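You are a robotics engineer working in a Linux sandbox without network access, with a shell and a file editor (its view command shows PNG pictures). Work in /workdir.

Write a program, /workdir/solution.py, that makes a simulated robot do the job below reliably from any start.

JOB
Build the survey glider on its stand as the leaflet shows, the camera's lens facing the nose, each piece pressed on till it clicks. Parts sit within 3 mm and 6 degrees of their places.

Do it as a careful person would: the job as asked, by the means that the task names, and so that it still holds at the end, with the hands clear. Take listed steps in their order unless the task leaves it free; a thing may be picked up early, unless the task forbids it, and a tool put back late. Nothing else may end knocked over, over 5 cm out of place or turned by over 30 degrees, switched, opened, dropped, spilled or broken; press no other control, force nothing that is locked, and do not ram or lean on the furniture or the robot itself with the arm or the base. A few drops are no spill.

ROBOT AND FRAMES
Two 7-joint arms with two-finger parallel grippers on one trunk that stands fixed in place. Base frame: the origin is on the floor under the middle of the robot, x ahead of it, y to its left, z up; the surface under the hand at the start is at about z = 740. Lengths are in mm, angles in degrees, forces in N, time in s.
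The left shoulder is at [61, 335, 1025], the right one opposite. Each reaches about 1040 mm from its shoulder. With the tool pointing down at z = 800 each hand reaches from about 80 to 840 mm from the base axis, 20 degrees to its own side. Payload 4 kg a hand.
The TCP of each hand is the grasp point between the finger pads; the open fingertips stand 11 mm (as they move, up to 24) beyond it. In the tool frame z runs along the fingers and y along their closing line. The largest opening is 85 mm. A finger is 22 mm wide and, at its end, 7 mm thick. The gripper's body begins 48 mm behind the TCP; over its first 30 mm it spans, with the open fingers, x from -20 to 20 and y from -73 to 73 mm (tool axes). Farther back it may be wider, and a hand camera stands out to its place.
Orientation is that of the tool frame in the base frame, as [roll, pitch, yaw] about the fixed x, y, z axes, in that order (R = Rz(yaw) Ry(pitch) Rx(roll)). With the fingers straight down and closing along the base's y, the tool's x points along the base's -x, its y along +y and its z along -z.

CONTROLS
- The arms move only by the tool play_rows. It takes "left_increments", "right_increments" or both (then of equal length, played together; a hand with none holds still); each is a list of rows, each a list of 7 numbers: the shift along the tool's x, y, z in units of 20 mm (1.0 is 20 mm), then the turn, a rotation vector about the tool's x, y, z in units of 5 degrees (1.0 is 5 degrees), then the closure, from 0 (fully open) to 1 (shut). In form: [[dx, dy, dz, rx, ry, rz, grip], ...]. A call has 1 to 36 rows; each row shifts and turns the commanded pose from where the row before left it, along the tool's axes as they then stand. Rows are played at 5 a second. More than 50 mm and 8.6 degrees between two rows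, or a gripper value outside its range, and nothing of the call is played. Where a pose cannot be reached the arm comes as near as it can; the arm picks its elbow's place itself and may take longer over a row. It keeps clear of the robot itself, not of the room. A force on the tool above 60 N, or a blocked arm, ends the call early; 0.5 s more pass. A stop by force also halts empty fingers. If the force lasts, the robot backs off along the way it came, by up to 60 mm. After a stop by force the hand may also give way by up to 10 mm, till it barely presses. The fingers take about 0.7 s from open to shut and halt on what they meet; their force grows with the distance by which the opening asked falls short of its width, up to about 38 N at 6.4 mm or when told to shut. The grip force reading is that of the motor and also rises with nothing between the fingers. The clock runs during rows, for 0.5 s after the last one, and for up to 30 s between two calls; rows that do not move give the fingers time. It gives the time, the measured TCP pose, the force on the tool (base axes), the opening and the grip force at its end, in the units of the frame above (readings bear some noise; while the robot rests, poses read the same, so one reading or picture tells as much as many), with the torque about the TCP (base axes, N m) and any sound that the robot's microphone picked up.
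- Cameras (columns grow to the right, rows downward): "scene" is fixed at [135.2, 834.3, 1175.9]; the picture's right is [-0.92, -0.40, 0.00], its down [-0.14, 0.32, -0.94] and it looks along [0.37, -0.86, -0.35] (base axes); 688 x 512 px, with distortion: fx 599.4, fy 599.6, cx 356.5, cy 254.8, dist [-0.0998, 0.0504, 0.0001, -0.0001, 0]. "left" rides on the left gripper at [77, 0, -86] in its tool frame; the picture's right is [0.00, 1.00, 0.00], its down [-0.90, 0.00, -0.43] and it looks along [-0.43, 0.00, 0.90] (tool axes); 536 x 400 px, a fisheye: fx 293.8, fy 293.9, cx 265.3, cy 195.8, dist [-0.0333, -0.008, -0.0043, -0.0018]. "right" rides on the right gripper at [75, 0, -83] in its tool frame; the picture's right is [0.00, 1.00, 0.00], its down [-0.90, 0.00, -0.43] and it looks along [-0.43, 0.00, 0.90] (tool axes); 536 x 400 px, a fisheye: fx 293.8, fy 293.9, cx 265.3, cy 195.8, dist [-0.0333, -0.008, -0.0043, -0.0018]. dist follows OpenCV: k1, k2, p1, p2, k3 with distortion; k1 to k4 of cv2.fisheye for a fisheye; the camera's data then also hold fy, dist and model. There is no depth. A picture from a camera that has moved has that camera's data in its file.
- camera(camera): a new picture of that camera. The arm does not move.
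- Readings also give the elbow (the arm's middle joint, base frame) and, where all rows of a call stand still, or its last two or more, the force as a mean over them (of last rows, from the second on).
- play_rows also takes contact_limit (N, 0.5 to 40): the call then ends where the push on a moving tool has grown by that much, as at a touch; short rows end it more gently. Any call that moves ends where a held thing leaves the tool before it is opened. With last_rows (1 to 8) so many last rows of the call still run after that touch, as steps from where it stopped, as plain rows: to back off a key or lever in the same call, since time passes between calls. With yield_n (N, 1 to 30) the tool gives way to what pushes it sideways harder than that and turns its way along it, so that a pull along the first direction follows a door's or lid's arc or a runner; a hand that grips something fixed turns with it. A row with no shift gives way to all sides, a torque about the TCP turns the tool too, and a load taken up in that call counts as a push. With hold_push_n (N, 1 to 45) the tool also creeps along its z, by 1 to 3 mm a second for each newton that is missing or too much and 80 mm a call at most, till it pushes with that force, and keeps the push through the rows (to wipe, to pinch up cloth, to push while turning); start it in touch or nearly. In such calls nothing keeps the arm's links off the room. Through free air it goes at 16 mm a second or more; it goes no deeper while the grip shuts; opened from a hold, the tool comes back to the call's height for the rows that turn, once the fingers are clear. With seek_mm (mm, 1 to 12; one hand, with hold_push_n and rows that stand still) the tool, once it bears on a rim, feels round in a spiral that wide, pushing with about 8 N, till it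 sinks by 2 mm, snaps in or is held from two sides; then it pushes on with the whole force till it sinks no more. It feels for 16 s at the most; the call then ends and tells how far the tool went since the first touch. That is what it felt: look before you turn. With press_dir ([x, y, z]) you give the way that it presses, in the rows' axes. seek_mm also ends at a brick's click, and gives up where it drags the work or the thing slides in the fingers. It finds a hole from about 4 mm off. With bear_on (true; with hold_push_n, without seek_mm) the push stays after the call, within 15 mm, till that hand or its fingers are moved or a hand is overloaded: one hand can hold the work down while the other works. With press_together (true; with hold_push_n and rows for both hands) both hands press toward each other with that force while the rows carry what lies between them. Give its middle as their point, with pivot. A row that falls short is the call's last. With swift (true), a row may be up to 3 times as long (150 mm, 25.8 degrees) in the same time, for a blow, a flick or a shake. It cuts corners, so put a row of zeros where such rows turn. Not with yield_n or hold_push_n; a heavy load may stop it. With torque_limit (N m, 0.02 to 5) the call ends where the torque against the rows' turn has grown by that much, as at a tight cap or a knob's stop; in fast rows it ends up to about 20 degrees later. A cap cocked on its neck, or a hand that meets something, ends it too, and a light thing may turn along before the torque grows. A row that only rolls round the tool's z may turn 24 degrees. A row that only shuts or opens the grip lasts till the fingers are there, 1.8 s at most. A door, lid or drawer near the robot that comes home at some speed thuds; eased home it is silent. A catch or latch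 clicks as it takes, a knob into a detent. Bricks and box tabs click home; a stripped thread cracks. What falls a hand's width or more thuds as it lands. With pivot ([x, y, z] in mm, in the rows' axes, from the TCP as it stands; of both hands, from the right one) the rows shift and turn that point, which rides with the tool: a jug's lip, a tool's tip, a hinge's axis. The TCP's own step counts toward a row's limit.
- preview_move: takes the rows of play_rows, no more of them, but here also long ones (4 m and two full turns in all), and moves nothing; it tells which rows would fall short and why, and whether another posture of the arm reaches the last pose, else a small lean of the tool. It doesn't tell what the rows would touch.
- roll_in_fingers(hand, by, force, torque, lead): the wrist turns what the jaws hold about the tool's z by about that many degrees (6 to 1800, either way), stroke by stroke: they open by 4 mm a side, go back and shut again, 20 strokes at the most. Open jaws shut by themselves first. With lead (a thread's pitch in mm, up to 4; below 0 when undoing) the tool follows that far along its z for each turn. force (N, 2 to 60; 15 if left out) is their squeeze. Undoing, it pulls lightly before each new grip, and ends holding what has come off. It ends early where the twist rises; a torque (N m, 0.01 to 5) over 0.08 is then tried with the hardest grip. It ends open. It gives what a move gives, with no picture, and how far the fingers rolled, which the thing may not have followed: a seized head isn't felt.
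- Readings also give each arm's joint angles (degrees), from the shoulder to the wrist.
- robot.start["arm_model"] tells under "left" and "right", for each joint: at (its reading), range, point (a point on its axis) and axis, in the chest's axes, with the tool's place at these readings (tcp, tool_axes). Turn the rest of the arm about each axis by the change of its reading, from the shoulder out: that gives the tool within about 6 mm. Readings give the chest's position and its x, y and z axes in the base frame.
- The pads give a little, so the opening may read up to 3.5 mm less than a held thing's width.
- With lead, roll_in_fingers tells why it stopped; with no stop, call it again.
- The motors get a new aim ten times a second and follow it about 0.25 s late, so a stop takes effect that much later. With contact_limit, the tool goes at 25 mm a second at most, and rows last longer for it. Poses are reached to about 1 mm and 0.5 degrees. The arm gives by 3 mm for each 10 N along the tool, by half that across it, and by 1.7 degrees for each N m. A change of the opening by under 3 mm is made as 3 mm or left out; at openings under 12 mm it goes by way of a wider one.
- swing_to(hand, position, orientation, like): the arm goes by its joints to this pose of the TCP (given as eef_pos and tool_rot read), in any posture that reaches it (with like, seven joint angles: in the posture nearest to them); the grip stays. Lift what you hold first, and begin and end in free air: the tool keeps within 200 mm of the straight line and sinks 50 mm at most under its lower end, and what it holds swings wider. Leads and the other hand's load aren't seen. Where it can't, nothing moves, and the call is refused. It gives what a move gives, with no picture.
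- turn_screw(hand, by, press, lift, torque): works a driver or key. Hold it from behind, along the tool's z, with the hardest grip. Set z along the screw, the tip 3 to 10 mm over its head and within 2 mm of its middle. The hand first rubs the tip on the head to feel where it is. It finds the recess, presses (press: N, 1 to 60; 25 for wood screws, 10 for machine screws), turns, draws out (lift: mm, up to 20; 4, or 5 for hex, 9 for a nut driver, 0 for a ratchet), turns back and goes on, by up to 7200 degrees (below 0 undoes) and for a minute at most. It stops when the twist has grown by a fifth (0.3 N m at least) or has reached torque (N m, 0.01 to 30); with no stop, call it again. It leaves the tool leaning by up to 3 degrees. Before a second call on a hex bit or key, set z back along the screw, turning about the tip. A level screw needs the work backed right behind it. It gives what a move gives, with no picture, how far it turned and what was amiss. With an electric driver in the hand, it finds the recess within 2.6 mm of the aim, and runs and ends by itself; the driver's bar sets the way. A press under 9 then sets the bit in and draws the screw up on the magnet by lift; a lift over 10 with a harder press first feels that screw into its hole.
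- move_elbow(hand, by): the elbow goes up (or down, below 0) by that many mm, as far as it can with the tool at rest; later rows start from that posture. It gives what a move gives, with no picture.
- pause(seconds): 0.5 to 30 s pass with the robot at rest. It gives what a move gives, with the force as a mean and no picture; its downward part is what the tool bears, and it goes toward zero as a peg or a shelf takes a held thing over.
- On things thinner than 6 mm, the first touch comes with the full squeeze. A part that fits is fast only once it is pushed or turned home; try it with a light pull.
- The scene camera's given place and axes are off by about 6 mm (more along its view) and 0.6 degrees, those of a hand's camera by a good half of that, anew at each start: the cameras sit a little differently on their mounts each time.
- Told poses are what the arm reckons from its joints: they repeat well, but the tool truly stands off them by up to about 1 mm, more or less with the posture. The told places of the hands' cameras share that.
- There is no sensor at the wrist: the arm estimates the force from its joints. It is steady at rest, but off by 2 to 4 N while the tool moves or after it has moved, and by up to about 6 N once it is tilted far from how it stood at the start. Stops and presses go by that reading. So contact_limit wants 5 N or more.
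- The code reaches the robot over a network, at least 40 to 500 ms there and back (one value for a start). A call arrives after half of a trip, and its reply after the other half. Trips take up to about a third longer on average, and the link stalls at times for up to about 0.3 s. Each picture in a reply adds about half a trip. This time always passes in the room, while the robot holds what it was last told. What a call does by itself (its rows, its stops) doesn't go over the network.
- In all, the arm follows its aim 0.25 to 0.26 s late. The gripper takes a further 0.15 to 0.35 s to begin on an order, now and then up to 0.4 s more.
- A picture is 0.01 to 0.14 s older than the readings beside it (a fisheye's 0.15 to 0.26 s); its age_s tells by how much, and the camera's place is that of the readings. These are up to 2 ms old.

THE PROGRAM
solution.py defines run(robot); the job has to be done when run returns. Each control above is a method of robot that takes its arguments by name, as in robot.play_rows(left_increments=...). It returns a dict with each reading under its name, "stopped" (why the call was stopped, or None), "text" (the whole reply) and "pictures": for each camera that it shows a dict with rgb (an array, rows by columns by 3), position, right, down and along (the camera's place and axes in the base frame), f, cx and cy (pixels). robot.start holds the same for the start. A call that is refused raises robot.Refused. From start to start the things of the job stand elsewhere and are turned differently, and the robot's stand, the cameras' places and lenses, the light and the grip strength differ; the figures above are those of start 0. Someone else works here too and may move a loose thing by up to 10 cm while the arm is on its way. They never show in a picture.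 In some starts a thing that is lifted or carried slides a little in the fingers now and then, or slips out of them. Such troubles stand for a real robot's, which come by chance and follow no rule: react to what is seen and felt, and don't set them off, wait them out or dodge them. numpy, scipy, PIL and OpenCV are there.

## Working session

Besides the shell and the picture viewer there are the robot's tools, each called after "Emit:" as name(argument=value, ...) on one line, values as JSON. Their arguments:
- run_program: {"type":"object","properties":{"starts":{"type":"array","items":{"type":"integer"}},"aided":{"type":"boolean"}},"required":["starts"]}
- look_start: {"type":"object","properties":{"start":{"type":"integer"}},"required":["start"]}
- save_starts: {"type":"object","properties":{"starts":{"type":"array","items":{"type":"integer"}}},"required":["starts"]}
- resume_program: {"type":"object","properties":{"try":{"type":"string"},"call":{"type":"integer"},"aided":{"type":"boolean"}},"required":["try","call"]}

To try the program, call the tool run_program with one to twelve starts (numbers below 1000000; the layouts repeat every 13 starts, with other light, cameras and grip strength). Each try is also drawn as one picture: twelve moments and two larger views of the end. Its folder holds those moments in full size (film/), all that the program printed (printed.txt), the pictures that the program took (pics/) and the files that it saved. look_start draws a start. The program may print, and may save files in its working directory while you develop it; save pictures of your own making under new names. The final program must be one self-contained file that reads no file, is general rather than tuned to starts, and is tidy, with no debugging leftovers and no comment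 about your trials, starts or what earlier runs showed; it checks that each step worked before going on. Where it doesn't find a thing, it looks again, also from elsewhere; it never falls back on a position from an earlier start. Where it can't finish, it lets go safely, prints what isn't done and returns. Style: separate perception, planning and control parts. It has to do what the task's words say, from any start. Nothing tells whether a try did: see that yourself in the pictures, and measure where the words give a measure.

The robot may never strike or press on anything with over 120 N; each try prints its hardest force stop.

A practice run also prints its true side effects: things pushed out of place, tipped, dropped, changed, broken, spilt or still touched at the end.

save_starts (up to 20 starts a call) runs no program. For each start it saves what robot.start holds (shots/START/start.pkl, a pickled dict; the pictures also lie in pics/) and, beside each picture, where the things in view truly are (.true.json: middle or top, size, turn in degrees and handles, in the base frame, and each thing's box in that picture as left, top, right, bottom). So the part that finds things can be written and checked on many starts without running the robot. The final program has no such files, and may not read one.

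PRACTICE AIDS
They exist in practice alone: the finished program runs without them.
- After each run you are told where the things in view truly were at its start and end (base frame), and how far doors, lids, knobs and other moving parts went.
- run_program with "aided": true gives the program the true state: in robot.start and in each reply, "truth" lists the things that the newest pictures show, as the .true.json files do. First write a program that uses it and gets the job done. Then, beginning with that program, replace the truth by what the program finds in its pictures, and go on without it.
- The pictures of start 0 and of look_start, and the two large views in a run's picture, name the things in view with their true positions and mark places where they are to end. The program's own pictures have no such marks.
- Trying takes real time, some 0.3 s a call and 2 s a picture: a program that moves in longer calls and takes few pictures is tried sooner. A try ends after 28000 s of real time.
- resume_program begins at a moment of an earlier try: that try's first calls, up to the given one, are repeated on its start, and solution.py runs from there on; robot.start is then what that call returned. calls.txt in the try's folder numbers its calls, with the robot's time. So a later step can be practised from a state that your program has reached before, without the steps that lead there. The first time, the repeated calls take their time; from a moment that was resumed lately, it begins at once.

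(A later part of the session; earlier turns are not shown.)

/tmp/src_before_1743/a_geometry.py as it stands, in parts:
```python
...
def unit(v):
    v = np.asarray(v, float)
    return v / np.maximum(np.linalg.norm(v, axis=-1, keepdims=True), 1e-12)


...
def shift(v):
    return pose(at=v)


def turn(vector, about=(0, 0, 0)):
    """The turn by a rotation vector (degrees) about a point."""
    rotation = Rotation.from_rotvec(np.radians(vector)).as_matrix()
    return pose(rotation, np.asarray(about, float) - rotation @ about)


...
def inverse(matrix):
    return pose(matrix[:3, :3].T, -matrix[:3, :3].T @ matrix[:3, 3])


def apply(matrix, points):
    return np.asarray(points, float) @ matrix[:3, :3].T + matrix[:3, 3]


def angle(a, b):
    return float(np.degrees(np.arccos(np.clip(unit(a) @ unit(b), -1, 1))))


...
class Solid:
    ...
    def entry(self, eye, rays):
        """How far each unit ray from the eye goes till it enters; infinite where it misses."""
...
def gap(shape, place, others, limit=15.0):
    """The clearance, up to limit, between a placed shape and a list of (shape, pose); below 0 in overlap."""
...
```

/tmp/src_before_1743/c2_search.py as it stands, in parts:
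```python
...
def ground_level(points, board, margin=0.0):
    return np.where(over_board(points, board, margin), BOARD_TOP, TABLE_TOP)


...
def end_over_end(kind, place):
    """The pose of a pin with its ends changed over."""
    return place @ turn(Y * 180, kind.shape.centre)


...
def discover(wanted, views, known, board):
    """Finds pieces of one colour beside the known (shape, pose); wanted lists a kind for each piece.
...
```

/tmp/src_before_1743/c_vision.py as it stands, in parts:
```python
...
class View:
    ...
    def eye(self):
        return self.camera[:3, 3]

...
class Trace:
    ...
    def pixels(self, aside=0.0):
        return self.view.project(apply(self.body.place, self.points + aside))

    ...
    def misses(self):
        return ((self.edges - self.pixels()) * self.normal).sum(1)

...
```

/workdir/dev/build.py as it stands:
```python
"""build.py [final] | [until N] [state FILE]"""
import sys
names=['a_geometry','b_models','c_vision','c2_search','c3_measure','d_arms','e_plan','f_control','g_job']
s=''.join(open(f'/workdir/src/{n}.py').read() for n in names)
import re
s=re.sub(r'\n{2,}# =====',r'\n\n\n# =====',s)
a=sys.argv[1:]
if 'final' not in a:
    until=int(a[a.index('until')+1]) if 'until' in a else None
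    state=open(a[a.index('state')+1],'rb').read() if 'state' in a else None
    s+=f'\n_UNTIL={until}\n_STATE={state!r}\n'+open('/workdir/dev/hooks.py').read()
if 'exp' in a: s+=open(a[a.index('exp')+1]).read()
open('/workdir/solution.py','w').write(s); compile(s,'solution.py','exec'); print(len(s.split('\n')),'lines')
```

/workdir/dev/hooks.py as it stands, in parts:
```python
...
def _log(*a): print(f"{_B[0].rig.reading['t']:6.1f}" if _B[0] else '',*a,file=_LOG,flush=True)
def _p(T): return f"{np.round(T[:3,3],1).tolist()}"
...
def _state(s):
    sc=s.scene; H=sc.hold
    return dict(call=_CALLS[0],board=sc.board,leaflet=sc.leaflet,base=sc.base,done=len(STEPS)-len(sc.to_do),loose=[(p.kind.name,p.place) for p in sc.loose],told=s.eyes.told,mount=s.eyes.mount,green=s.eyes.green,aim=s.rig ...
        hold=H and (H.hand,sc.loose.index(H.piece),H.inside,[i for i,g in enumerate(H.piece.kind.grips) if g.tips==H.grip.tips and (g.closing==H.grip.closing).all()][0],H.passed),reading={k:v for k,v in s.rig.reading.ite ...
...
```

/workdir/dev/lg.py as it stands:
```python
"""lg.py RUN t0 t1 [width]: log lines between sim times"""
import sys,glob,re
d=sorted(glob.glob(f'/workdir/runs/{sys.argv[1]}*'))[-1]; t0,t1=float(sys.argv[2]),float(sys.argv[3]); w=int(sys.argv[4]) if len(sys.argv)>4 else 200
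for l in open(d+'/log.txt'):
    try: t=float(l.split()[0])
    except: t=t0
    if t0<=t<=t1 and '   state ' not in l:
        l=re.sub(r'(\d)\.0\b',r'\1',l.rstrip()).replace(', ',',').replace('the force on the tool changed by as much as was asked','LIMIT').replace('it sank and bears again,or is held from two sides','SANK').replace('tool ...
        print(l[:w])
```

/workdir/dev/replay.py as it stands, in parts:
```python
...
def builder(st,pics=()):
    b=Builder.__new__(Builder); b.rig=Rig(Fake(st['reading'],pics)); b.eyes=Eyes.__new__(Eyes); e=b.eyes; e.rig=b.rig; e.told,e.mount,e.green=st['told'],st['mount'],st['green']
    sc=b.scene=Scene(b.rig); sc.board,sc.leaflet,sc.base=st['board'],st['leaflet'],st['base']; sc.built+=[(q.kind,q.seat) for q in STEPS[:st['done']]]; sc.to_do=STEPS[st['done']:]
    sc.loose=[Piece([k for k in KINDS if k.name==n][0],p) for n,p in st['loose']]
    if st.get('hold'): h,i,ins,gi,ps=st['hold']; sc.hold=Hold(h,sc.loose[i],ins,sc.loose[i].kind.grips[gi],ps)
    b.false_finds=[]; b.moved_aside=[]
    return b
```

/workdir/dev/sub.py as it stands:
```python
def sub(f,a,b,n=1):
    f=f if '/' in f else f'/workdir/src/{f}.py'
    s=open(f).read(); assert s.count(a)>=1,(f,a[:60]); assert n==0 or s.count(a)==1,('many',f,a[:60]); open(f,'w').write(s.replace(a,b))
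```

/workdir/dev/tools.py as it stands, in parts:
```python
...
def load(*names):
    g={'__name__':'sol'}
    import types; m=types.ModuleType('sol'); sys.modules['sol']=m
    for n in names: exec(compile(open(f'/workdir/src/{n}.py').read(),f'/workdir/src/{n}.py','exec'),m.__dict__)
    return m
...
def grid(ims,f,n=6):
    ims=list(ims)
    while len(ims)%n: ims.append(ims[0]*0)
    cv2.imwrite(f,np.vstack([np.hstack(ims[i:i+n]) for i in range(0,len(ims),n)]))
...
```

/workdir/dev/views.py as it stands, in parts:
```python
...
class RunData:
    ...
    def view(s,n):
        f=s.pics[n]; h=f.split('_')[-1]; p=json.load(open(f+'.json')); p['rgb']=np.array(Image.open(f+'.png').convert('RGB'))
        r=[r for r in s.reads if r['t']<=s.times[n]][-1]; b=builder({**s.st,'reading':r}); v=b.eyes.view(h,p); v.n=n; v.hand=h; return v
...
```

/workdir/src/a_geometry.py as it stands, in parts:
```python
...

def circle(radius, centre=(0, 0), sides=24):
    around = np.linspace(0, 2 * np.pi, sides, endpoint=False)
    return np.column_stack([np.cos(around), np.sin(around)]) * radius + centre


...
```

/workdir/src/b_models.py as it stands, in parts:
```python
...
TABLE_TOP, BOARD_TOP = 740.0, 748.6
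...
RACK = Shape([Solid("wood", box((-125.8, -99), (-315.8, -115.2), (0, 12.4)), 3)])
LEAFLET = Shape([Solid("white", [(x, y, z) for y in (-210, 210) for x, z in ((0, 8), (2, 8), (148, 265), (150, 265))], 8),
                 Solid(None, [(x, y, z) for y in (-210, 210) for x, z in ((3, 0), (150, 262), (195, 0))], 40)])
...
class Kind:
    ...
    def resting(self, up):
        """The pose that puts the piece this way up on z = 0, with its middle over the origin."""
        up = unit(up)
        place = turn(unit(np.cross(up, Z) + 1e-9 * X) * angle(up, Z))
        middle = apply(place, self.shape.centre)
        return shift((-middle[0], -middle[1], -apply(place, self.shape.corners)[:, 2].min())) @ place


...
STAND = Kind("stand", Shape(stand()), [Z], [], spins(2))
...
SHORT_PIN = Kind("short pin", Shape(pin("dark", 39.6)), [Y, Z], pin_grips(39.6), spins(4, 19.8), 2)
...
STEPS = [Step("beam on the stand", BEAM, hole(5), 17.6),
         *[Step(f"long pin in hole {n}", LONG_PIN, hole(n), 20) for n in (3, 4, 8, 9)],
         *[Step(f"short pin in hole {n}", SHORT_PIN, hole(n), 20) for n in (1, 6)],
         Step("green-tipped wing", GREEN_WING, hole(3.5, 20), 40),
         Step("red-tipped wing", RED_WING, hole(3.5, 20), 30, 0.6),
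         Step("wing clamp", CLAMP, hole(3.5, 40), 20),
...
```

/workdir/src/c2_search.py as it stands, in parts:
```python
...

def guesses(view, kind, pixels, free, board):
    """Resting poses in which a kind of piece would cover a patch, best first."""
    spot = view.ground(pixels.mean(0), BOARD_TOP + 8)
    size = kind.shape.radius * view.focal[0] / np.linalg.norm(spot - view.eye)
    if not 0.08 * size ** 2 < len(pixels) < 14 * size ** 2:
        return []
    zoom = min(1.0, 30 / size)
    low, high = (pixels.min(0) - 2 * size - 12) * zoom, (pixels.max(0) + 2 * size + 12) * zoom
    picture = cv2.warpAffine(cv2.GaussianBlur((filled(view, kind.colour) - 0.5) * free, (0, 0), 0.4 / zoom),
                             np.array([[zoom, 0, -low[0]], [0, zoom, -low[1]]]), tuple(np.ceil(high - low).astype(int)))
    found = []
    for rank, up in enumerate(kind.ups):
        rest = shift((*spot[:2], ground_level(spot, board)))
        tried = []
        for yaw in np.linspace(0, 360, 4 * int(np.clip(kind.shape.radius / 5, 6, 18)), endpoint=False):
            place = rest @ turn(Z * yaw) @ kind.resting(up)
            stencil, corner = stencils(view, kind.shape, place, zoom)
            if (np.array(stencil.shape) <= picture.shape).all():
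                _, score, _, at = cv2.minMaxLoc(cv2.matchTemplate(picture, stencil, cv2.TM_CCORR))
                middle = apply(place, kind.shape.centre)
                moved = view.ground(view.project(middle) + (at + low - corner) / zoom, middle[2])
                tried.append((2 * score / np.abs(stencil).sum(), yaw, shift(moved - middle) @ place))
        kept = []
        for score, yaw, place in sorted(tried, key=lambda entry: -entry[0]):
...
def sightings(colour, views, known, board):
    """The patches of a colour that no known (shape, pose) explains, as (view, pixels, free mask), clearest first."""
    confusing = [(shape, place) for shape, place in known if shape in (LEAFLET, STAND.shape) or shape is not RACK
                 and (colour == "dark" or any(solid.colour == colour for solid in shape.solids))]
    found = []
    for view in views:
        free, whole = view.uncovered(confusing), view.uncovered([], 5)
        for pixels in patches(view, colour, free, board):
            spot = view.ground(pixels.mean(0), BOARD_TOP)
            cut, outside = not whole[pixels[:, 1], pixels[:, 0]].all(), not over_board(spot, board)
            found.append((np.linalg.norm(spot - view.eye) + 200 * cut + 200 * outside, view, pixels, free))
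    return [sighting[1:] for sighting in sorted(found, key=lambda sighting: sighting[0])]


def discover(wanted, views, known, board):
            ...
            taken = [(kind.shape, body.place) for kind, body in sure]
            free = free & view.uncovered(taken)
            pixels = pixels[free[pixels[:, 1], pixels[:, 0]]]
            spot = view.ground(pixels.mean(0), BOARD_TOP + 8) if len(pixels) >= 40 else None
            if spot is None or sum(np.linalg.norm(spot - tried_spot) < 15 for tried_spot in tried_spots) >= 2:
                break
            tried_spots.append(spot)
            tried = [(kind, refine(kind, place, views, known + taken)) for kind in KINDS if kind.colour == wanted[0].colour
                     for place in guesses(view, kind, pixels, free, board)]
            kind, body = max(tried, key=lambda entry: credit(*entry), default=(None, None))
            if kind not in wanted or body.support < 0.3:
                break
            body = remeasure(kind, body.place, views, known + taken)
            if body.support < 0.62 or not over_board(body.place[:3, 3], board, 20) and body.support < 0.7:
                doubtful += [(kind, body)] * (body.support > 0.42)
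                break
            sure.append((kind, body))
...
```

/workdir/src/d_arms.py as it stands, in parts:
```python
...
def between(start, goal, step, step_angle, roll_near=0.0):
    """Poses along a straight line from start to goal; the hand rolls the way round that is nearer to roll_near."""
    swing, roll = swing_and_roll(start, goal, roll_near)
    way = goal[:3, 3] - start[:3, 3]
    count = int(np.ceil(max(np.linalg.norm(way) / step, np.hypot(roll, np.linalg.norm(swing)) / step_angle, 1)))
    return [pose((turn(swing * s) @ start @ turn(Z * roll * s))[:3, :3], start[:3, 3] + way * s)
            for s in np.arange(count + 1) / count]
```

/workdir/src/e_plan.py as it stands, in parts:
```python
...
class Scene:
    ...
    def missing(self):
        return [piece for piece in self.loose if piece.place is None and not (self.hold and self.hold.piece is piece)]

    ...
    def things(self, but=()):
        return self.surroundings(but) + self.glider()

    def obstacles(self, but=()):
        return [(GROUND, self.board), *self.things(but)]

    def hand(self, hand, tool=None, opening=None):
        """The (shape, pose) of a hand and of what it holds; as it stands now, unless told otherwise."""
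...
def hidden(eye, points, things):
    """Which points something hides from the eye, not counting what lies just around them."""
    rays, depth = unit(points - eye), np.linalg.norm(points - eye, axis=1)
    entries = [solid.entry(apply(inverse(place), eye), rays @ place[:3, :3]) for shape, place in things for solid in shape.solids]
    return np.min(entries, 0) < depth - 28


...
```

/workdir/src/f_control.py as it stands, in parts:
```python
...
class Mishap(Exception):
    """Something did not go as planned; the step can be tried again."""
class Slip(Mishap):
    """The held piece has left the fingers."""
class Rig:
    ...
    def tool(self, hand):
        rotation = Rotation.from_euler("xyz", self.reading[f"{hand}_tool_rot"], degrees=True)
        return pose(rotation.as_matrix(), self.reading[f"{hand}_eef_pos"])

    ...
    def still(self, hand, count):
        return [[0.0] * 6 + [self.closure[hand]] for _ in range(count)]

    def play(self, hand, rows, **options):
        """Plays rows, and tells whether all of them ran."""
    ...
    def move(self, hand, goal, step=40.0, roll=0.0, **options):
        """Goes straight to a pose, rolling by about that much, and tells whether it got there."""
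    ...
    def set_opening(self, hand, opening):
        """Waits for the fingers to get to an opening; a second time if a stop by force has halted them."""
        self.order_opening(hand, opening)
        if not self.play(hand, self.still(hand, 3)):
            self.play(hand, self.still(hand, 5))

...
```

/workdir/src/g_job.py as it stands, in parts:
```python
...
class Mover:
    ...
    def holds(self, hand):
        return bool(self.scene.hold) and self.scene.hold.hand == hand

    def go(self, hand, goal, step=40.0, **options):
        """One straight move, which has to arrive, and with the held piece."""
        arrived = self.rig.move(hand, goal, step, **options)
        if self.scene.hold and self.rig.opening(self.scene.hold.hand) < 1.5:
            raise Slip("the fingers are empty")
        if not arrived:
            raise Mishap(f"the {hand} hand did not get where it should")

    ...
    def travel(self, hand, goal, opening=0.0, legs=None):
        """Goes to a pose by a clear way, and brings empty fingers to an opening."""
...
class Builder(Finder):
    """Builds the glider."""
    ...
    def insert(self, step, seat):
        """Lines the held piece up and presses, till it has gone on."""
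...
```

```bash
cd /workdir && python3 - <<'EOF'
import sys; sys.path.insert(0,'dev')
from sub import sub
# carrying: over the board and gently
sub('e_plan','''    """Clear ways to a pose, the shortest first, each as a list of legs (pose, roll). A held piece is carried low."""''',
'''    """Clear ways to a pose, the best first, each as a list of legs (pose, roll).

    A held piece is carried low and over the board, so that it stays on the table if it should fall.
    """''')
sub('e_plan','''        twist = np.hypot(roll, angle(a[:3, 2], b[:3, 2]))
        height = max(0, (a[2, 3] + b[2, 3]) / 2 - 880) * carrying
        return max(np.linalg.norm(a[:3, 3] - b[:3, 3]), 3 * twist) + 2 * height + 80
''','''        twist = np.hypot(roll, angle(a[:3, 2], b[:3, 2]))
        height = max(0, (a[2, 3] + b[2, 3]) / 2 - 880)
        outward = max(0, beyond_board(b[:3, 3], scene.board, -50) - beyond_board(a[:3, 3], scene.board, -50))
        return max(np.linalg.norm(a[:3, 3] - b[:3, 3]), 3 * twist) + 80 + carrying * (2 * height + 15 * outward)
''')
sub('c2_search','''def over_board(points, board, margin=0.0):
    return (np.abs(apply(inverse(board), points)[..., :2]) < np.add((150, 390), margin)).all(-1)
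''','''def beyond_board(points, board, margin=0.0):
    """How far points lie outside the board's outline, once that is widened by a margin; 0 inside."""
    return np.maximum(np.abs(apply(inverse(board), points)[..., :2]) - np.add((150, 390), margin), 0).max(-1)


def over_board(points, board, margin=0.0):
    return beyond_board(points, board, margin) == 0
''')
sub('g_job','''                self.go(hand, leg, roll=roll)
''','''                self.go(hand, leg, 20 if self.holds(hand) else 40, roll=roll)
''')
sub('g_job','''        clear = body.support > kind.fair_support - 0.17
        if clear or backwards:
            hold.inside = end_over_end(kind, inside) if backwards else inside
        if backwards or len(views) > 1 and body.support < (0.12 if kind is SHORT_PIN else 0.35):
            hold.doubtful = True
            raise Mishap(f"the {kind.name} doesn't sit in the fingers as it should")
        return body.place if clear else own.tool @ hold.inside
''','''        if body.support > 0.3:
            hold.inside = end_over_end(kind, inside) if backwards else inside
        if backwards or body.support <= 0.3:
            hold.doubtful = True
            raise Mishap(f"the {kind.name} doesn't sit in the fingers as it should")
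        return body.place
''')
sub('g_job','''        self.travel(hold.hand, shift(Z * 20) @ tool)''','''        self.travel(hold.hand, shift(Z * (40 if hold.doubtful else 20)) @ tool)''')
EOF
grep -n "outward" src/*.py | cut -c1-100; sed -i 's/        outward = max(0, beyond_board/        astray = max(0, beyond_board/; s/2 \* height + 15 \* outward/2 * height + 15 * astray/' src/e_plan.py
cat > dev/find1.py <<'EOF'
"""find1.py RUN mishapN t0 t1: identify offline in the search views"""
import sys
from views import *
R=RunData(sys.argv[1]); st=pickle.load(open(R.d+f'/mishap_{sys.argv[2]}.pkl','rb')); b=builder(st); sc=b.scene
if sc.hold: sc.hold=None
ns=[n for n in sorted(R.pics) if float(sys.argv[3])<R.times.get(n,1e9)<float(sys.argv[4])]; V=[R.view(n) for n in ns]; print(len(V),'views; missing',[p.kind.name for p in sc.missing()])
from tools import grid
grid([np.clip(v.rgb,0,255).astype(np.uint8)[:,:,::-1] for v in V[:6]],'/workdir/v/a.png',3)
kinds=[p.kind for p in sc.missing()]
for i in range(2,min(len(V),int(os.environ.get('N',5)))+1):
    t=time.time(); r=discover(kinds,V[max(0,i-3):i],sc.things(),sc.board)
    print(i,[(k.name,round(q.support,2),round(q.seen),apply(q.place,k.shape.centre).round(1).tolist(),q.place[2,:3].round(2).tolist()) for k,q in r],f'{time.time()-t:.1f}s')
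EOF
cd dev; python3 find1.py 021_start41 1 67 160
```

```text
src/c_vision.py:160:            aims.append(solid.points[index] + 0.5 * outward(solid, index, eye))
src/c_vision.py:175:def outward(solid, index, eye):
src/c_vision.py:198:        out = np.vstack(none + [outward(solid, index, eye) for solid, index in s
src/e_plan.py:115:        outward = max(0, beyond_board(b[:3, 3], scene.board, -50) - beyond_board(a
src/e_plan.py:116:        return max(np.linalg.norm(a[:3, 3] - b[:3, 3]), 3 * twist) + 80 + carrying
16 views; missing ['beam']
2 [] 0.2s
3 [] 0.2s
4 [] 0.2s
5 [] 0.2s
```

View /workdir/v/a.png

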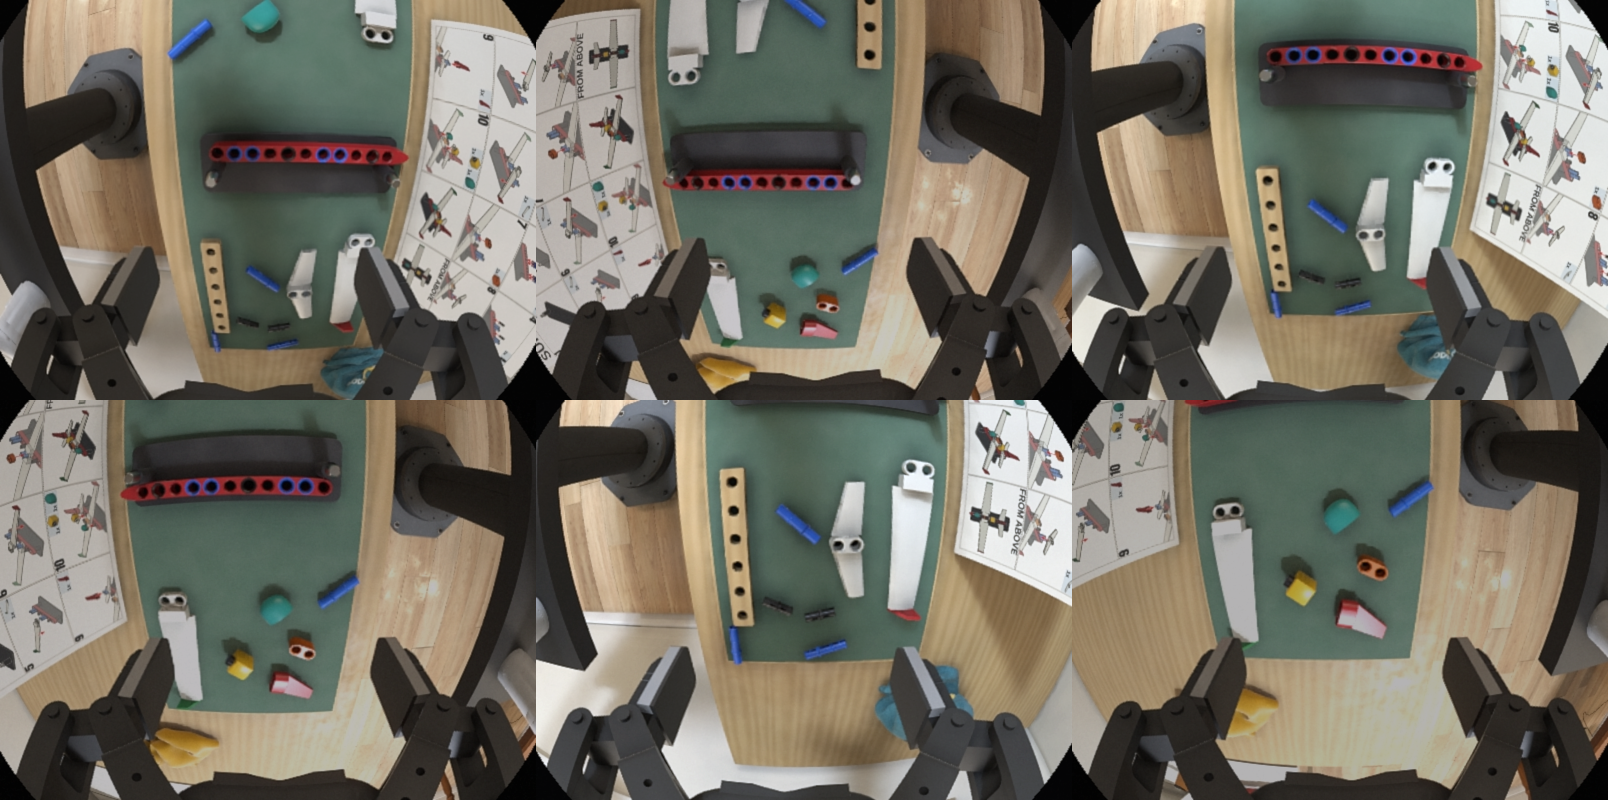

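```bash
cd /workdir && python3 - <<'EOF'
import sys; sys.path.insert(0,'dev')
from sub import sub
sub('a_geometry','''def circle(radius''','''def first_hit(eye, rays, things):
    """How far each unit ray from the eye goes till it meets one of some (shape, pose); infinite where it misses."""
    return np.min([np.full(len(rays), np.inf)] + [solid.entry(apply(inverse(place), eye), rays @ place[:3, :3])
                                                  for shape, place in things for solid in shape.solids], 0)


def circle(radius''')
sub('e_plan','''    rays, depth = unit(points - eye), np.linalg.norm(points - eye, axis=1)
    entries = [solid.entry(apply(inverse(place), eye), rays @ place[:3, :3]) for shape, place in things for solid in shape.solids]
    return np.min(entries, 0) < depth - 28
''','''    return first_hit(eye, unit(points - eye), things) < np.linalg.norm(points - eye, axis=1) - 28
''')
sub('c2_search','''def guesses(view, kind, pixels, free, board):
    """Resting poses in which a kind of piece would cover a patch, best first."""
    spot = view.ground(pixels.mean(0), BOARD_TOP + 8)
''','''def levels(view, pixels, known, board):
    """The heights at which a patch may lie: that of the ground, and that of any known (shape, pose) behind it."""
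    spots = view.ground(pixels[::len(pixels) // 40], BOARD_TOP + 8)
    rays, ground = unit(spots - view.eye), float(ground_level(spots.mean(0), board))
    tops = view.eye[2] + rays[:, 2] * first_hit(view.eye, rays, known)
    raised = tops[np.isfinite(tops) & (tops > ground + 6)]
    return [ground] + ([float(np.median(raised))] if len(raised) > 0.25 * len(tops) else [])


def guesses(view, kind, pixels, free, level):
    """Poses in which a kind of piece, resting at a height, would cover a patch; best first."""
    spot = view.ground(pixels.mean(0), level + 8)
''')
sub('c2_search','''        rest = shift((*spot[:2], ground_level(spot, board)))
        tried = []
''','''        tried = []
''')
sub('c2_search','''place = rest @ turn(Z * yaw) @ kind.resting(up)''','''place = shift((*spot[:2], level)) @ turn(Z * yaw) @ kind.resting(up)''')
sub('c2_search','''                     for place in guesses(view, kind, pixels, free, board)]''','''                     for level in levels(view, pixels, known, board) for place in guesses(view, kind, pixels, free, level)]''')
sub('c2_search','''    confusing = [(shape, place) for shape, place in known if shape in (LEAFLET, STAND.shape) or shape is not RACK
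                 and (colour == "dark" or any(solid.colour == colour for solid in shape.solids))]
''','''    confusing = [(shape, place) for shape, place in known if shape is LEAFLET or shape is not RACK
                 and (colour == "dark" or any(solid.colour == colour for solid in shape.solids))]
''')
EOF
cat > dev/exp_drop.py <<'EOF'

_DROPPED=set(); _w0=Builder.watch; _RNG=[None]
def _watch(s,hand,point):
    H=s.scene.hold; step=s.scene.to_do[0]; rig=s.rig
    if _RNG[0] is None: _RNG[0]=np.random.default_rng(int(abs(s.scene.board[0,3]*1e4)))
    if H and step not in _DROPPED and STEPS.index(step) in _DROPS:
        _DROPPED.add(step)
        for _ in range(30):
            a=_RNG[0].uniform(0,6.28); r=_RNG[0].uniform(0,45); tool=shift((r*np.cos(a),r*np.sin(a),3))@rig.tool(H.hand)
            if all(gap(sh,pl,s.scene.obstacles()+s.scene.hand(hand))>3 for T in between(rig.tool(H.hand),tool,8,5) for sh,pl in s.scene.hand(H.hand,T)): rig.move(H.hand,tool,15); break
        _log('  DROP',step.name,_p(inverse(s.scene.base)@rig.tool(H.hand)@H.inside)); rig.set_opening(H.hand,H.grip.width+16); rig.play(H.hand,rig.still(H.hand,8)); s.placing=None; _MIS[0]=0
        _pk.dump(_state(s),open(f'mishap_d{STEPS.index(step)}.pkl','wb'))
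        raise Slip('dropped on purpose')
    return _w0(s,hand,point)
Builder.watch=_watch
EOF
cd dev; python3 find1.py 021_start41 1 67 160; cd ..; (echo "_DROPS={0,2,4,5,6}"; cat dev/exp_drop.py) > /tmp/e.py; python3 dev/build.py until 7 exp /tmp/e.py
```

```text
16 views; missing ['beam']
2 [('beam', 0.8, 1008, [670.2, 9.1, 768.9], [-0.0, 0.01, 1.0])] 2.2s
3 [('beam', 0.8, 1558, [670.2, 9.0, 769.2], [-0.0, -0.03, 1.0])] 3.1s
4 [('beam', 0.8, 1601, [670.8, 9.2, 768.9], [-0.01, -0.06, 1.0])] 3.0s
5 [('beam', 0.82, 1128, [670.9, 9.1, 770.3], [-0.03, -0.05, 1.0])] 2.2s
2486 lines
```

Emit:
run_program(starts=[0,3,4,7,9])

```text
start 0: the program ran to its end; ended at 399 s after 148 calls; force stops 0; side effects: none; picture: runs/022_start0/film.png
truly, at the start (base frame, mm): glider stand middle [508.0, 40.0, 783.0], turned -90.0 degrees; fuselage beam middle [490.0, 132.0, 759.0], turned -90.0 degrees; long jumbo pin middle [388.0, -65.0, 756.0], turned 111.0 degrees; long jumbo pin middle [404.0, -333.0, 756.0], turned 160.0 degrees; long jumbo pin middle [451.0, -174.0, 756.0], turned -54.0 degrees; long jumbo pin middle [354.0, -324.0, 755.0], turned 128.0 degrees; short jumbo pin middle [514.0, -150.0, 756.0], turned 44.0 degrees; short jumbo pin middle [422.0, -133.0, 756.0], turned -54.0 degrees; green-tipped wing middle [641.0, 349.0, 762.0], turned -167.0 degrees; red-tipped wing middle [598.0, -160.0, 762.0], turned -92.0 degrees; wing clamp middle [427.0, 317.0, 759.0], turned -159.0 degrees; tailplane middle [488.0, -276.0, 759.0], turned 54.0 degrees; tail fin middle [487.0, 317.0, 756.0], turned 61.0 degrees; canopy middle [549.0, 250.0, 760.0], turned -163.0 degrees; camera pod middle [468.0, 214.0, 764.0], turned 140.0 degrees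; glider board middle [500.0, 40.0, 750.0], turned -90.0 degrees
truly, at the end (base frame, mm): glider stand middle [508.0, 40.0, 783.0], turned -90.0 degrees; fuselage beam middle [510.0, -14.0, 758.0], turned -42.0 degrees; long jumbo pin middle [388.0, -65.0, 756.0], turned 111.0 degrees; long jumbo pin middle [404.0, -333.0, 756.0], turned 160.0 degrees; long jumbo pin middle [451.0, -174.0, 756.0], turned -54.0 degrees; long jumbo pin middle [354.0, -324.0, 755.0], turned 128.0 degrees; short jumbo pin middle [514.0, -150.0, 756.0], turned 44.0 degrees; short jumbo pin middle [422.0, -133.0, 756.0], turned -54.0 degrees; green-tipped wing middle [641.0, 349.0, 762.0], turned -167.0 degrees; red-tipped wing middle [598.0, -160.0, 762.0], turned -92.0 degrees; wing clamp middle [427.0, 317.0, 759.0], turned -159.0 degrees; tailplane middle [488.0, -276.0, 759.0], turned 54.0 degrees; tail fin middle [487.0, 317.0, 756.0], turned 61.0 degrees; canopy middle [549.0, 250.0, 760.0], turned -163.0 degrees; camera pod middle [468.0, 214.0, 764.0], turned 140.0 degrees; teal t-shirt middle [693.0, -460.0, 772.0], its own corners (two of the hem, then the upper outer ends) [[614.0, -465.0, 741.0], [686.0, -456.0, 741.0], [743.0, -559.0, 741.0], [638.0, -384.0, 741.0]], the middle of its top edge [777.0, -483.0, 745.0], 21% lying open
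beam on the stand: dropped on purpose
beam on the stand: the fingers can't get at the beam
beam on the stand: the fingers can't get at the beam
beam on the stand: the fingers can't get at the beam
beam on the stand: the fingers can't get at the beam
beam on the stand: the fingers can't get at the beam
beam on the stand: the fingers can't get at the beam
beam on the stand: the fingers can't get at the beam
beam on the stand: the fingers can't get at the beam
beam on the stand: the fingers can't get at the beam
Stopping: dev: too many mishaps.
Not done: beam on the stand, long pin in hole 3, long pin in hole 4, long pin in hole 8, long pin in hole 9, short pin in hole 1, short pin in hole 6, green-tipped wing, red-tipped wing, wing clamp, tailplane, fin, canopy, camera pod.

start 3: the program ran to its end; ended at 1294 s after 788 calls; force stops 2, the hardest at 60 N; side effects: none; picture: runs/022_start3/film.png
truly, at the start (base frame, mm): glider stand middle [458.0, -10.0, 783.0], turned -90.0 degrees; fuselage beam middle [440.0, 82.0, 759.0], turned -90.0 degrees; long jumbo pin middle [316.0, -91.0, 756.0], turned 24.0 degrees; long jumbo pin middle [393.0, -379.0, 756.0], turned 62.0 degrees; long jumbo pin middle [445.0, -184.0, 756.0], turned 75.0 degrees; long jumbo pin middle [378.0, -316.0, 756.0], turned -68.0 degrees; short jumbo pin middle [369.0, -169.0, 756.0], turned -37.0 degrees; short jumbo pin middle [490.0, -200.0, 756.0], turned -29.0 degrees; green-tipped wing middle [543.0, 246.0, 762.0], turned -88.0 degrees; red-tipped wing middle [548.0, -210.0, 762.0], turned -92.0 degrees; wing clamp middle [372.0, 347.0, 759.0], turned -160.0 degrees; tailplane middle [453.0, -299.0, 759.0], turned 105.0 degrees; tail fin middle [446.0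, 315.0, 756.0], turned -113.0 degrees; canopy middle [370.0, 226.0, 760.0], turned 16.0 degrees; camera pod middle [476.0, 181.0, 764.0], turned 137.0 degrees; glider board middle [450.0, -10.0, 750.0], turned -90.0 degrees
truly, at the end (base frame, mm): glider stand middle [419.0, -22.0, 783.0], turned -91.0 degrees; fuselage beam middle [409.0, -21.0, 809.0], turned -91.0 degrees; long jumbo pin middle [390.0, -86.0, 779.0], turned 55.0 degrees; long jumbo pin middle [379.0, -20.0, 828.0], turned 77.0 degrees; long jumbo pin middle [419.0, -22.0, 828.0], turned -58.0 degrees; long jumbo pin middle [333.0, -355.0, 756.0], turned 134.0 degrees; short jumbo pin middle [369.0, -169.0, 757.0], turned -37.0 degrees; short jumbo pin middle [491.0, -200.0, 757.0], turned -29.0 degrees; green-tipped wing middle [543.0, 245.0, 762.0], turned -88.0 degrees; red-tipped wing middle [548.0, -211.0, 762.0], turned -92.0 degrees; wing clamp middle [372.0, 347.0, 759.0], turned -160.0 degrees; tailplane middle [453.0, -300.0, 759.0], turned 105.0 degrees; tail fin middle [446.0, 315.0, 756.0], turned -113.0 degrees; canopy middle [371.0, 225.0, 760.0], turned 16.0 degrees; camera pod middle [476.0, 181.0, 764.0], turned 137.0 degrees; teal t-shirt middle [643.0, -510.0, 772.0], its own corners (two of the hem, then the upper outer ends) [[564.0, -515.0, 741.0], [636.0, -506.0, 741.0], [693.0, -609.0, 741.0], [588.0, -434.0, 741.0]], the middle of its top edge [727.0, -533.0, 745.0], 21% lying open
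beam on the stand: dropped on purpose
beam on the stand: done
long pin in hole 3: done
long pin in hole 4: dropped on purpose
long pin in hole 4: the left hand did not get where it should
long pin in hole 4: the long pin does not click
long pin in hole 4: the long pin does not click
long pin in hole 4: the long pin does not click
long pin in hole 4: the long pin is no longer where it was seen
long pin in hole 4: the piece has slipped out of the fingers
long pin in hole 4: the long pin does not click
long pin in hole 4: the long pin does not click
long pin in hole 4: the long pin does not click
Stopping: dev: too many mishaps.
Not done: long pin in hole 4, long pin in hole 8, long pin in hole 9, short pin in hole 1, short pin in hole 6, green-tipped wing, red-tipped wing, wing clamp, tailplane, fin, canopy, camera pod.

start 4: the program ran to its end; ended at 204 s after 116 calls; force stops 0; side effects: none; picture: runs/022_start4/film.png
truly, at the start (base frame, mm): glider stand middle [508.0, 40.0, 783.0], turned -90.0 degrees; fuselage beam middle [490.0, 132.0, 759.0], turned -90.0 degrees; long jumbo pin middle [342.0, -170.0, 753.0], turned -144.0 degrees; long jumbo pin middle [451.0, -210.0, 756.0], turned -42.0 degrees; long jumbo pin middle [428.0, -299.0, 756.0], turned -28.0 degrees; long jumbo pin middle [415.0, -208.0, 756.0], turned -8.0 degrees; short jumbo pin middle [358.0, -240.0, 756.0], turned -16.0 degrees; short jumbo pin middle [447.0, -135.0, 756.0], turned 2.0 degrees; green-tipped wing middle [593.0, 296.0, 762.0], turned -88.0 degrees; red-tipped wing middle [598.0, -160.0, 762.0], turned -92.0 degrees; wing clamp middle [424.0, 311.0, 759.0], turned -89.0 degrees; tailplane middle [507.0, -295.0, 759.0], turned 86.0 degrees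; tail fin middle [467.0, 273.0, 756.0], turned 174.0 degrees; canopy middle [494.0, 393.0, 760.0], turned 113.0 degrees; camera pod middle [416.0, 367.0, 764.0], turned 51.0 degrees; glider board middle [500.0, 40.0, 750.0], turned -90.0 degrees
truly, at the end (base frame, mm): glider stand middle [508.0, 40.0, 783.0], turned -90.0 degrees; fuselage beam middle [524.0, -17.0, 758.0], turned 60.0 degrees; long jumbo pin middle [342.0, -170.0, 753.0], turned -144.0 degrees; long jumbo pin middle [451.0, -210.0, 756.0], turned -42.0 degrees; long jumbo pin middle [428.0, -299.0, 756.0], turned -28.0 degrees; long jumbo pin middle [415.0, -208.0, 756.0], turned -8.0 degrees; short jumbo pin middle [358.0, -240.0, 756.0], turned -16.0 degrees; short jumbo pin middle [447.0, -135.0, 756.0], turned 2.0 degrees; green-tipped wing middle [593.0, 296.0, 762.0], turned -88.0 degrees; red-tipped wing middle [598.0, -160.0, 762.0], turned -92.0 degrees; wing clamp middle [424.0, 311.0, 759.0], turned -89.0 degrees; tailplane middle [507.0, -295.0, 759.0], turned 86.0 degrees; tail fin middle [467.0, 273.0, 756.0], turned 174.0 degrees; canopy middle [494.0, 393.0, 760.0], turned 113.0 degrees; camera pod middle [416.0, 367.0, 764.0], turned 51.0 degrees; teal t-shirt middle [693.0, -460.0, 772.0], its own corners (two of the hem, then the upper outer ends) [[614.0, -465.0, 741.0], [686.0, -456.0, 741.0], [743.0, -559.0, 741.0], [638.0, -384.0, 741.0]], the middle of its top edge [777.0, -483.0, 745.0], 21% lying open
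beam on the stand: dropped on purpose
beam on the stand: the fingers can't get at the beam
beam on the stand: the fingers can't get at the beam
beam on the stand: the fingers can't get at the beam
beam on the stand: the fingers can't get at the beam
beam on the stand: the fingers can't get at the beam
beam on the stand: the fingers can't get at the beam
beam on the stand: the fingers can't get at the beam
beam on the stand: the fingers can't get at the beam
beam on the stand: the fingers can't get at the beam
Stopping: dev: too many mishaps.
Not done: beam on the stand, long pin in hole 3, long pin in hole 4, long pin in hole 8, long pin in hole 9, short pin in hole 1, short pin in hole 6, green-tipped wing, red-tipped wing, wing clamp, tailplane, fin, canopy, camera pod.

start 7: the program ran to its end; ended at 668 s after 413 calls; force stops 0; side effects: none; picture: runs/022_start7/film.png
truly, at the start (base frame, mm): glider stand middle [374.0, -30.0, 783.0], turned 89.0 degrees; fuselage beam middle [429.0, 55.0, 759.0], turned 83.0 degrees; long jumbo pin middle [279.0, -119.0, 756.0], turned 91.0 degrees; long jumbo pin middle [364.0, -266.0, 756.0], turned 169.0 degrees; long jumbo pin middle [360.0, -378.0, 756.0], turned -131.0 degrees; long jumbo pin middle [260.0, -257.0, 756.0], turned -177.0 degrees; short jumbo pin middle [328.0, -332.0, 756.0], turned 84.0 degrees; short jumbo pin middle [451.0, -384.0, 756.0], turned 172.0 degrees; green-tipped wing middle [493.0, 196.0, 762.0], turned -88.0 degrees; red-tipped wing middle [456.0, -226.0, 762.0], turned -115.0 degrees; wing clamp middle [289.0, 280.0, 759.0], turned -92.0 degrees; tailplane middle [294.0, -432.0, 759.0], turned -6.0 degrees; tail fin middle [404.0, 218.0, 756.0],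 turned -69.0 degrees; canopy middle [310.0, 120.0, 764.0], turned -78.0 degrees; camera pod middle [373.0, 167.0, 764.0], turned 30.0 degrees; teal t-shirt middle [593.0, -560.0, 772.0], its own corners (two of the hem, then the upper outer ends) [[514.0, -565.0, 741.0], [586.0, -556.0, 741.0], [643.0, -659.0, 741.0], [538.0, -484.0, 741.0]], the middle of its top edge [677.0, -583.0, 745.0], 21% lying open
truly, at the end (base frame, mm): glider stand middle [374.0, -30.0, 783.0], turned 89.0 degrees; fuselage beam middle [364.0, -30.0, 809.0], turned -91.0 degrees; long jumbo pin middle [354.0, -30.0, 828.0], turned -57.0 degrees; long jumbo pin middle [334.0, -30.0, 828.0], turned 100.0 degrees; long jumbo pin middle [434.0, -31.0, 828.0], turned -123.0 degrees; long jumbo pin middle [456.0, -29.0, 843.0], turned -64.0 degrees; short jumbo pin middle [328.0, -332.0, 756.0], turned 84.0 degrees; short jumbo pin middle [501.0, -395.0, 757.0], turned 12.0 degrees; green-tipped wing middle [493.0, 196.0, 762.0], turned -88.0 degrees; red-tipped wing middle [456.0, -227.0, 762.0], turned -115.0 degrees; wing clamp middle [289.0, 280.0, 759.0], turned -92.0 degrees; tailplane middle [294.0, -432.0, 759.0], turned -6.0 degrees; tail fin middle [404.0, 218.0, 756.0], turned -69.0 degrees; canopy middle [310.0, 120.0, 764.0], turned -78.0 degrees; camera pod middle [373.0, 167.0, 764.0], turned 30.0 degrees; duster middle [581.0, 464.0, 758.0], its own corners [[675.0, 516.0, 745.0], [672.0, 429.0, 750.0], [489.0, 458.0, 741.0], [542.0, 550.0, 741.0]], 25% lying open
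beam on the stand: dropped on purpose
beam on the stand: done
long pin in hole 3: done
long pin in hole 4: dropped on purpose
long pin in hole 4: done
long pin in hole 8: done
long pin in hole 9: dropped on purpose
Stopping: the long pin is nowhere to be seen.
Not done: long pin in hole 9, short pin in hole 1, short pin in hole 6, green-tipped wing, red-tipped wing, wing clamp, tailplane, fin, canopy, camera pod.

start 9: the program ran to its end; ended at 476 s after 186 calls; force stops 0; side effects: none; picture: runs/022_start9/film.png
truly, at the start (base frame, mm): glider stand middle [458.0, -10.0, 783.0], turned -90.0 degrees; fuselage beam middle [440.0, 82.0, 759.0], turned -90.0 degrees; long jumbo pin middle [331.0, 51.0, 756.0], turned 64.0 degrees; long jumbo pin middle [409.0, -238.0, 756.0], turned -54.0 degrees; long jumbo pin middle [361.0, -354.0, 756.0], turned -159.0 degrees; long jumbo pin middle [421.0, -278.0, 756.0], turned 7.0 degrees; short jumbo pin middle [442.0, -373.0, 756.0], turned -13.0 degrees; short jumbo pin middle [308.0, -382.0, 756.0], turned -60.0 degrees; green-tipped wing middle [581.0, 318.0, 762.0], turned -138.0 degrees; red-tipped wing middle [552.0, -294.0, 762.0], turned -93.0 degrees; wing clamp middle [424.0, 239.0, 759.0], turned -174.0 degrees; tailplane middle [478.0, -209.0, 759.0], turned -93.0 degrees; tail fin middle [390.0, 332.0, 756.0], turned 173.0 degrees; canopy middle [334.0, 266.0, 760.0], turned -72.0 degrees; camera pod middle [355.0, 182.0, 764.0], turned 26.0 degrees; glider board middle [450.0, -10.0, 750.0], turned -90.0 degrees
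truly, at the end (base frame, mm): glider stand middle [458.0, -10.0, 783.0], turned -90.0 degrees; fuselage beam middle [448.0, -13.0, 820.0], turned -90.0 degrees; long jumbo pin middle [331.0, 51.0, 756.0], turned 64.0 degrees; long jumbo pin middle [409.0, -238.0, 756.0], turned -54.0 degrees; long jumbo pin middle [361.0, -354.0, 756.0], turned -159.0 degrees; long jumbo pin middle [421.0, -278.0, 756.0], turned 7.0 degrees; short jumbo pin middle [442.0, -373.0, 756.0], turned -13.0 degrees; short jumbo pin middle [308.0, -382.0, 756.0], turned -60.0 degrees; green-tipped wing middle [582.0, 319.0, 762.0], turned -138.0 degrees; red-tipped wing middle [552.0, -293.0, 762.0], turned -93.0 degrees; wing clamp middle [424.0, 239.0, 759.0], turned -174.0 degrees; tailplane middle [478.0, -209.0, 759.0], turned -93.0 degrees; tail fin middle [390.0, 332.0, 756.0], turned 173.0 degrees; canopy middle [334.0, 266.0, 760.0], turned -72.0 degrees; camera pod middle [355.0, 182.0, 764.0], turned 26.0 degrees; teal t-shirt middle [643.0, -511.0, 772.0], its own corners (two of the hem, then the upper outer ends) [[564.0, -515.0, 741.0], [636.0, -507.0, 741.0], [692.0, -609.0, 741.0], [588.0, -434.0, 741.0]], the middle of its top edge [727.0, -533.0, 745.0], 21% lying open
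beam on the stand: dropped on purpose
beam on the stand: the fingers did not get hold of the beam
beam on the stand: the fingers did not get hold of the beam
beam on the stand: the fingers can't get at the beam
Stopping: the beam is nowhere to be seen.
Not done: beam on the stand, long pin in hole 3, long pin in hole 4, long pin in hole 8, long pin in hole 9, short pin in hole 1, short pin in hole 6, green-tipped wing, red-tipped wing, wing clamp, tailplane, fin, canopy, camera pod.
```

```bash
cd /workdir && python3 dev/lg.py 022_start3 0 2000 190 | awk '/DROP long/{f=1} f' | head -44; echo; python3 dev/lg.py 022_start9 0 2000 190 | awk '/DROP/{f=1} f' | grep -v "not found" | head -24
```

```text
 286.2 DROP long pin in hole 4 [-0.6,6.9,41.2]
 290.3 EXC seat Slip('dropped on purpose')
 297.3 swing left True
 299.9 search ['long pin']
 311.1 move left [409.2,-49.6,1008.4] off [2.8 0.2] dj 9 [22,38,-50,72,28,82,22]
 311.1 not found long pin
 318.2 not found long pin
 324.7 not found long pin
 330.6 not found long pin
 336 not found long pin
 340.8 not found long pin
 345 not found long pin
 351.3 found long pin [438.9,-39,808] [-0.03 0.04 -1. ]
 351.3 take right long pin [321.5,-121.4,756.2] (0,-4.5,34)X lean0 c8.1 open28
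 355.1 track#44 long pin 0.94/0.94 d[0.9,1.5,-0.7] a4 | short pin 0.86/0.86 d[0.2,-1.1,-0.3] a2
 357.3 track#46 long pin 0.92/0.91 d[0.2,0.7,1.1] a3 | short pin 0.65/1.00 d[-0.4,-0.7,-2.6] a7
 362.1 closed right 11.6 for 11.8
 363.9 held#47 r [0.85] n1 [-0.9,0.1,0.4] [0,-0.8,0.1]
 363.9 put_down
 370.5 move right [353.7,-84.7,774.3] off [1. 0.4] dj 11 [7,47,-50,118,59,42,85] stopped in row 6 (right hand): LIMIT
 373.8 take right long pin [389,-84.6,756.5] (0,-4.5,5)X lean0 c2.5 open28
 378.1 track#48 long pin 0.86/0.86 d[0.2,-1.1,-2] a1 | long pin 0.01/0.01 d[0.9,-2.9,-10] a0 | short pin 0.89/0.89 d[0.7,-1.9,-1.3] a1
 382.2 track#50 long pin 0.89/0.94 d[-0.8,0.3,1.7] a2 | long pin 0.01/1.00 d[0.9,-2.9,-10] a0 | short pin 0.83/0.80 d[0.9,-0.7,-1.6] a2
 387.1 closed right 11.6 for 11.8
 388.9 held#51 r [0.89] n1 [-0.1,0.2,-0.1] [-0.1,0.8,-0.5]
 388.9 hand_over [469.3,-205.3,833.3] (0,0,24)Y lean0 c0.4
 393.9 elbow {'hand': 'right','by': 49.00785892523527} [-31.3,39.8,-39.1,110.7,-9.9,36.5,97.3]
 400.2 elbow {'hand': 'left','by': 46.8497043680195} [-15.1,50.3,-47.9,109.6,-61.5,25.2,41.3]
 404 held#53 lr [0.8,0.84] n1 [-0.2,-0.1,0.1] [0.1,-0.2,0.3] flip-59
 406.3 held#55 lr [0.81,0.86] n1 [-0,0.1,0] [0.1,-0.2,-0.1] flip-74
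 412.3 closed left 11.6 for 11.8
 415.6 held#57 lr [0.69,0.78] n11 [1.1,0.6,0.5] [1.1,-3,0.1]
 415.6 seat left [436.6,-10.1,798.6]
 426.2 move left [438.9,-11.8,885] off [3.9 0.6] dj 7 [25,42,-29,82,20,64,123]
 434.8 watch right [497.8,-141.4,902.4] eye [-0,-232,93] setbacks 0
 434.8 held#59 lr [0.57,0.64] n11 [-1.7,0.2,0.1] [-1,0.9,-0.1] G0.58 d[-5.3,-0.2,1.2] @[9.7,-2,37.7] tilt1.3 yaw179.8
 437.7 note left [440.2,-11,883.3] F [16.8,1.1,5.8] w 11.6
 439.2 note left [431.3,-11.8,879.6] F [16.9,1.8,10.9] w 11.6
 439.2 move left [431.3,-11.7,877.2] off [2.4 0.4] dj 9 [25,40,-28,86,19,60,122]
 439.2 held#61 lr [0.78,1] n1 [0.2,0,0.7] [-0.8,1.6,-0.2] G0.55 d[5.9,-0.7,-0.4] @[27.5,-0.8,31.1] tilt1.6 yaw-179.9
 441.6 note left [431.6,-13.3,878.7] F [7.8,6.2,21.3] w 11.6
 443.1 note left [432.7,-12.2,866.6] F [2.4,3.2,12.5] w 11.6
 443.1 move left [437,-12.1,872.5] off [7.3 0.4] dj 10 [26,40,-27,88,20,57,121]
 443.1 EXC seat Mishap('the left hand did not get where it should')

 90.2 DROP beam on the stand [-1.6,-1.4,38.7]
 94.7 EXC seat Slip('dropped on purpose')
 98.9 search ['beam']
 166.5 found beam [460.6,-10.5,811.7] [ 0.05 -0.27 -0.96]
 166.5 take right beam [460.6,-10.5,811.7] (-45,0,15)Y lean0 c8.6 open35
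 175.5 track#5 beam 0.72/0.72 d[-2.2,-0.8,8] a11 | long pin 0.95/1.00 d[-2,-0.8,0.1] a3
 179 track#7 beam 0.59/0.48 d[0.5,-0,0.4] a1
 188.4 EXC close_on Mishap('the fingers did not get hold of the beam')
 192.8 elbow {'hand': 'right','by': 43.439735506985244} [-42.7,24.5,-56.2,84.1,20.2,82.2,76.3]
 194.9 take right beam [457.6,-9.5,819.9] (60,0,15)Y lean0 c8.9 open35
 200.1 track#8 beam 0.54/0.54 d[-3,1.8,4.4] a3
 203.4 elbow {'hand': 'right','by': 47.46305927632443} [36.7,54.1,-35.1,70.9,35.9,89.4,104.8]
 205.2 track#10 beam 0.53/0.53 d[0,-0.3,-0.8] a2
 215.4 EXC close_on Mishap('the fingers did not get hold of the beam')
 219.7 take left beam [454.6,-8.7,823.3] (-45,0,15)Y lean0 c8.8 open35
 224.8 track#11 beam 0.59/0.59 d[3.9,-2.5,0.4] a94
 228.2 track#13 beam 0.52/0.50 d[-0.1,0.3,-4] a91
 231.3 found beam [446.8,-36.3,767.7] [ 0.1 -0. -1. ]
 231.3 track#15 beam 0.45/0.46 d[-4.6,-1.5,-7.4] a0 | beam 0.73/0.73 d[3.9,0.4,0.7] a3
 238.5 search ['beam']
 443 EXC carry_out GiveUp('the beam is nowhere to be seen')
 476.3 end cpu 181
```

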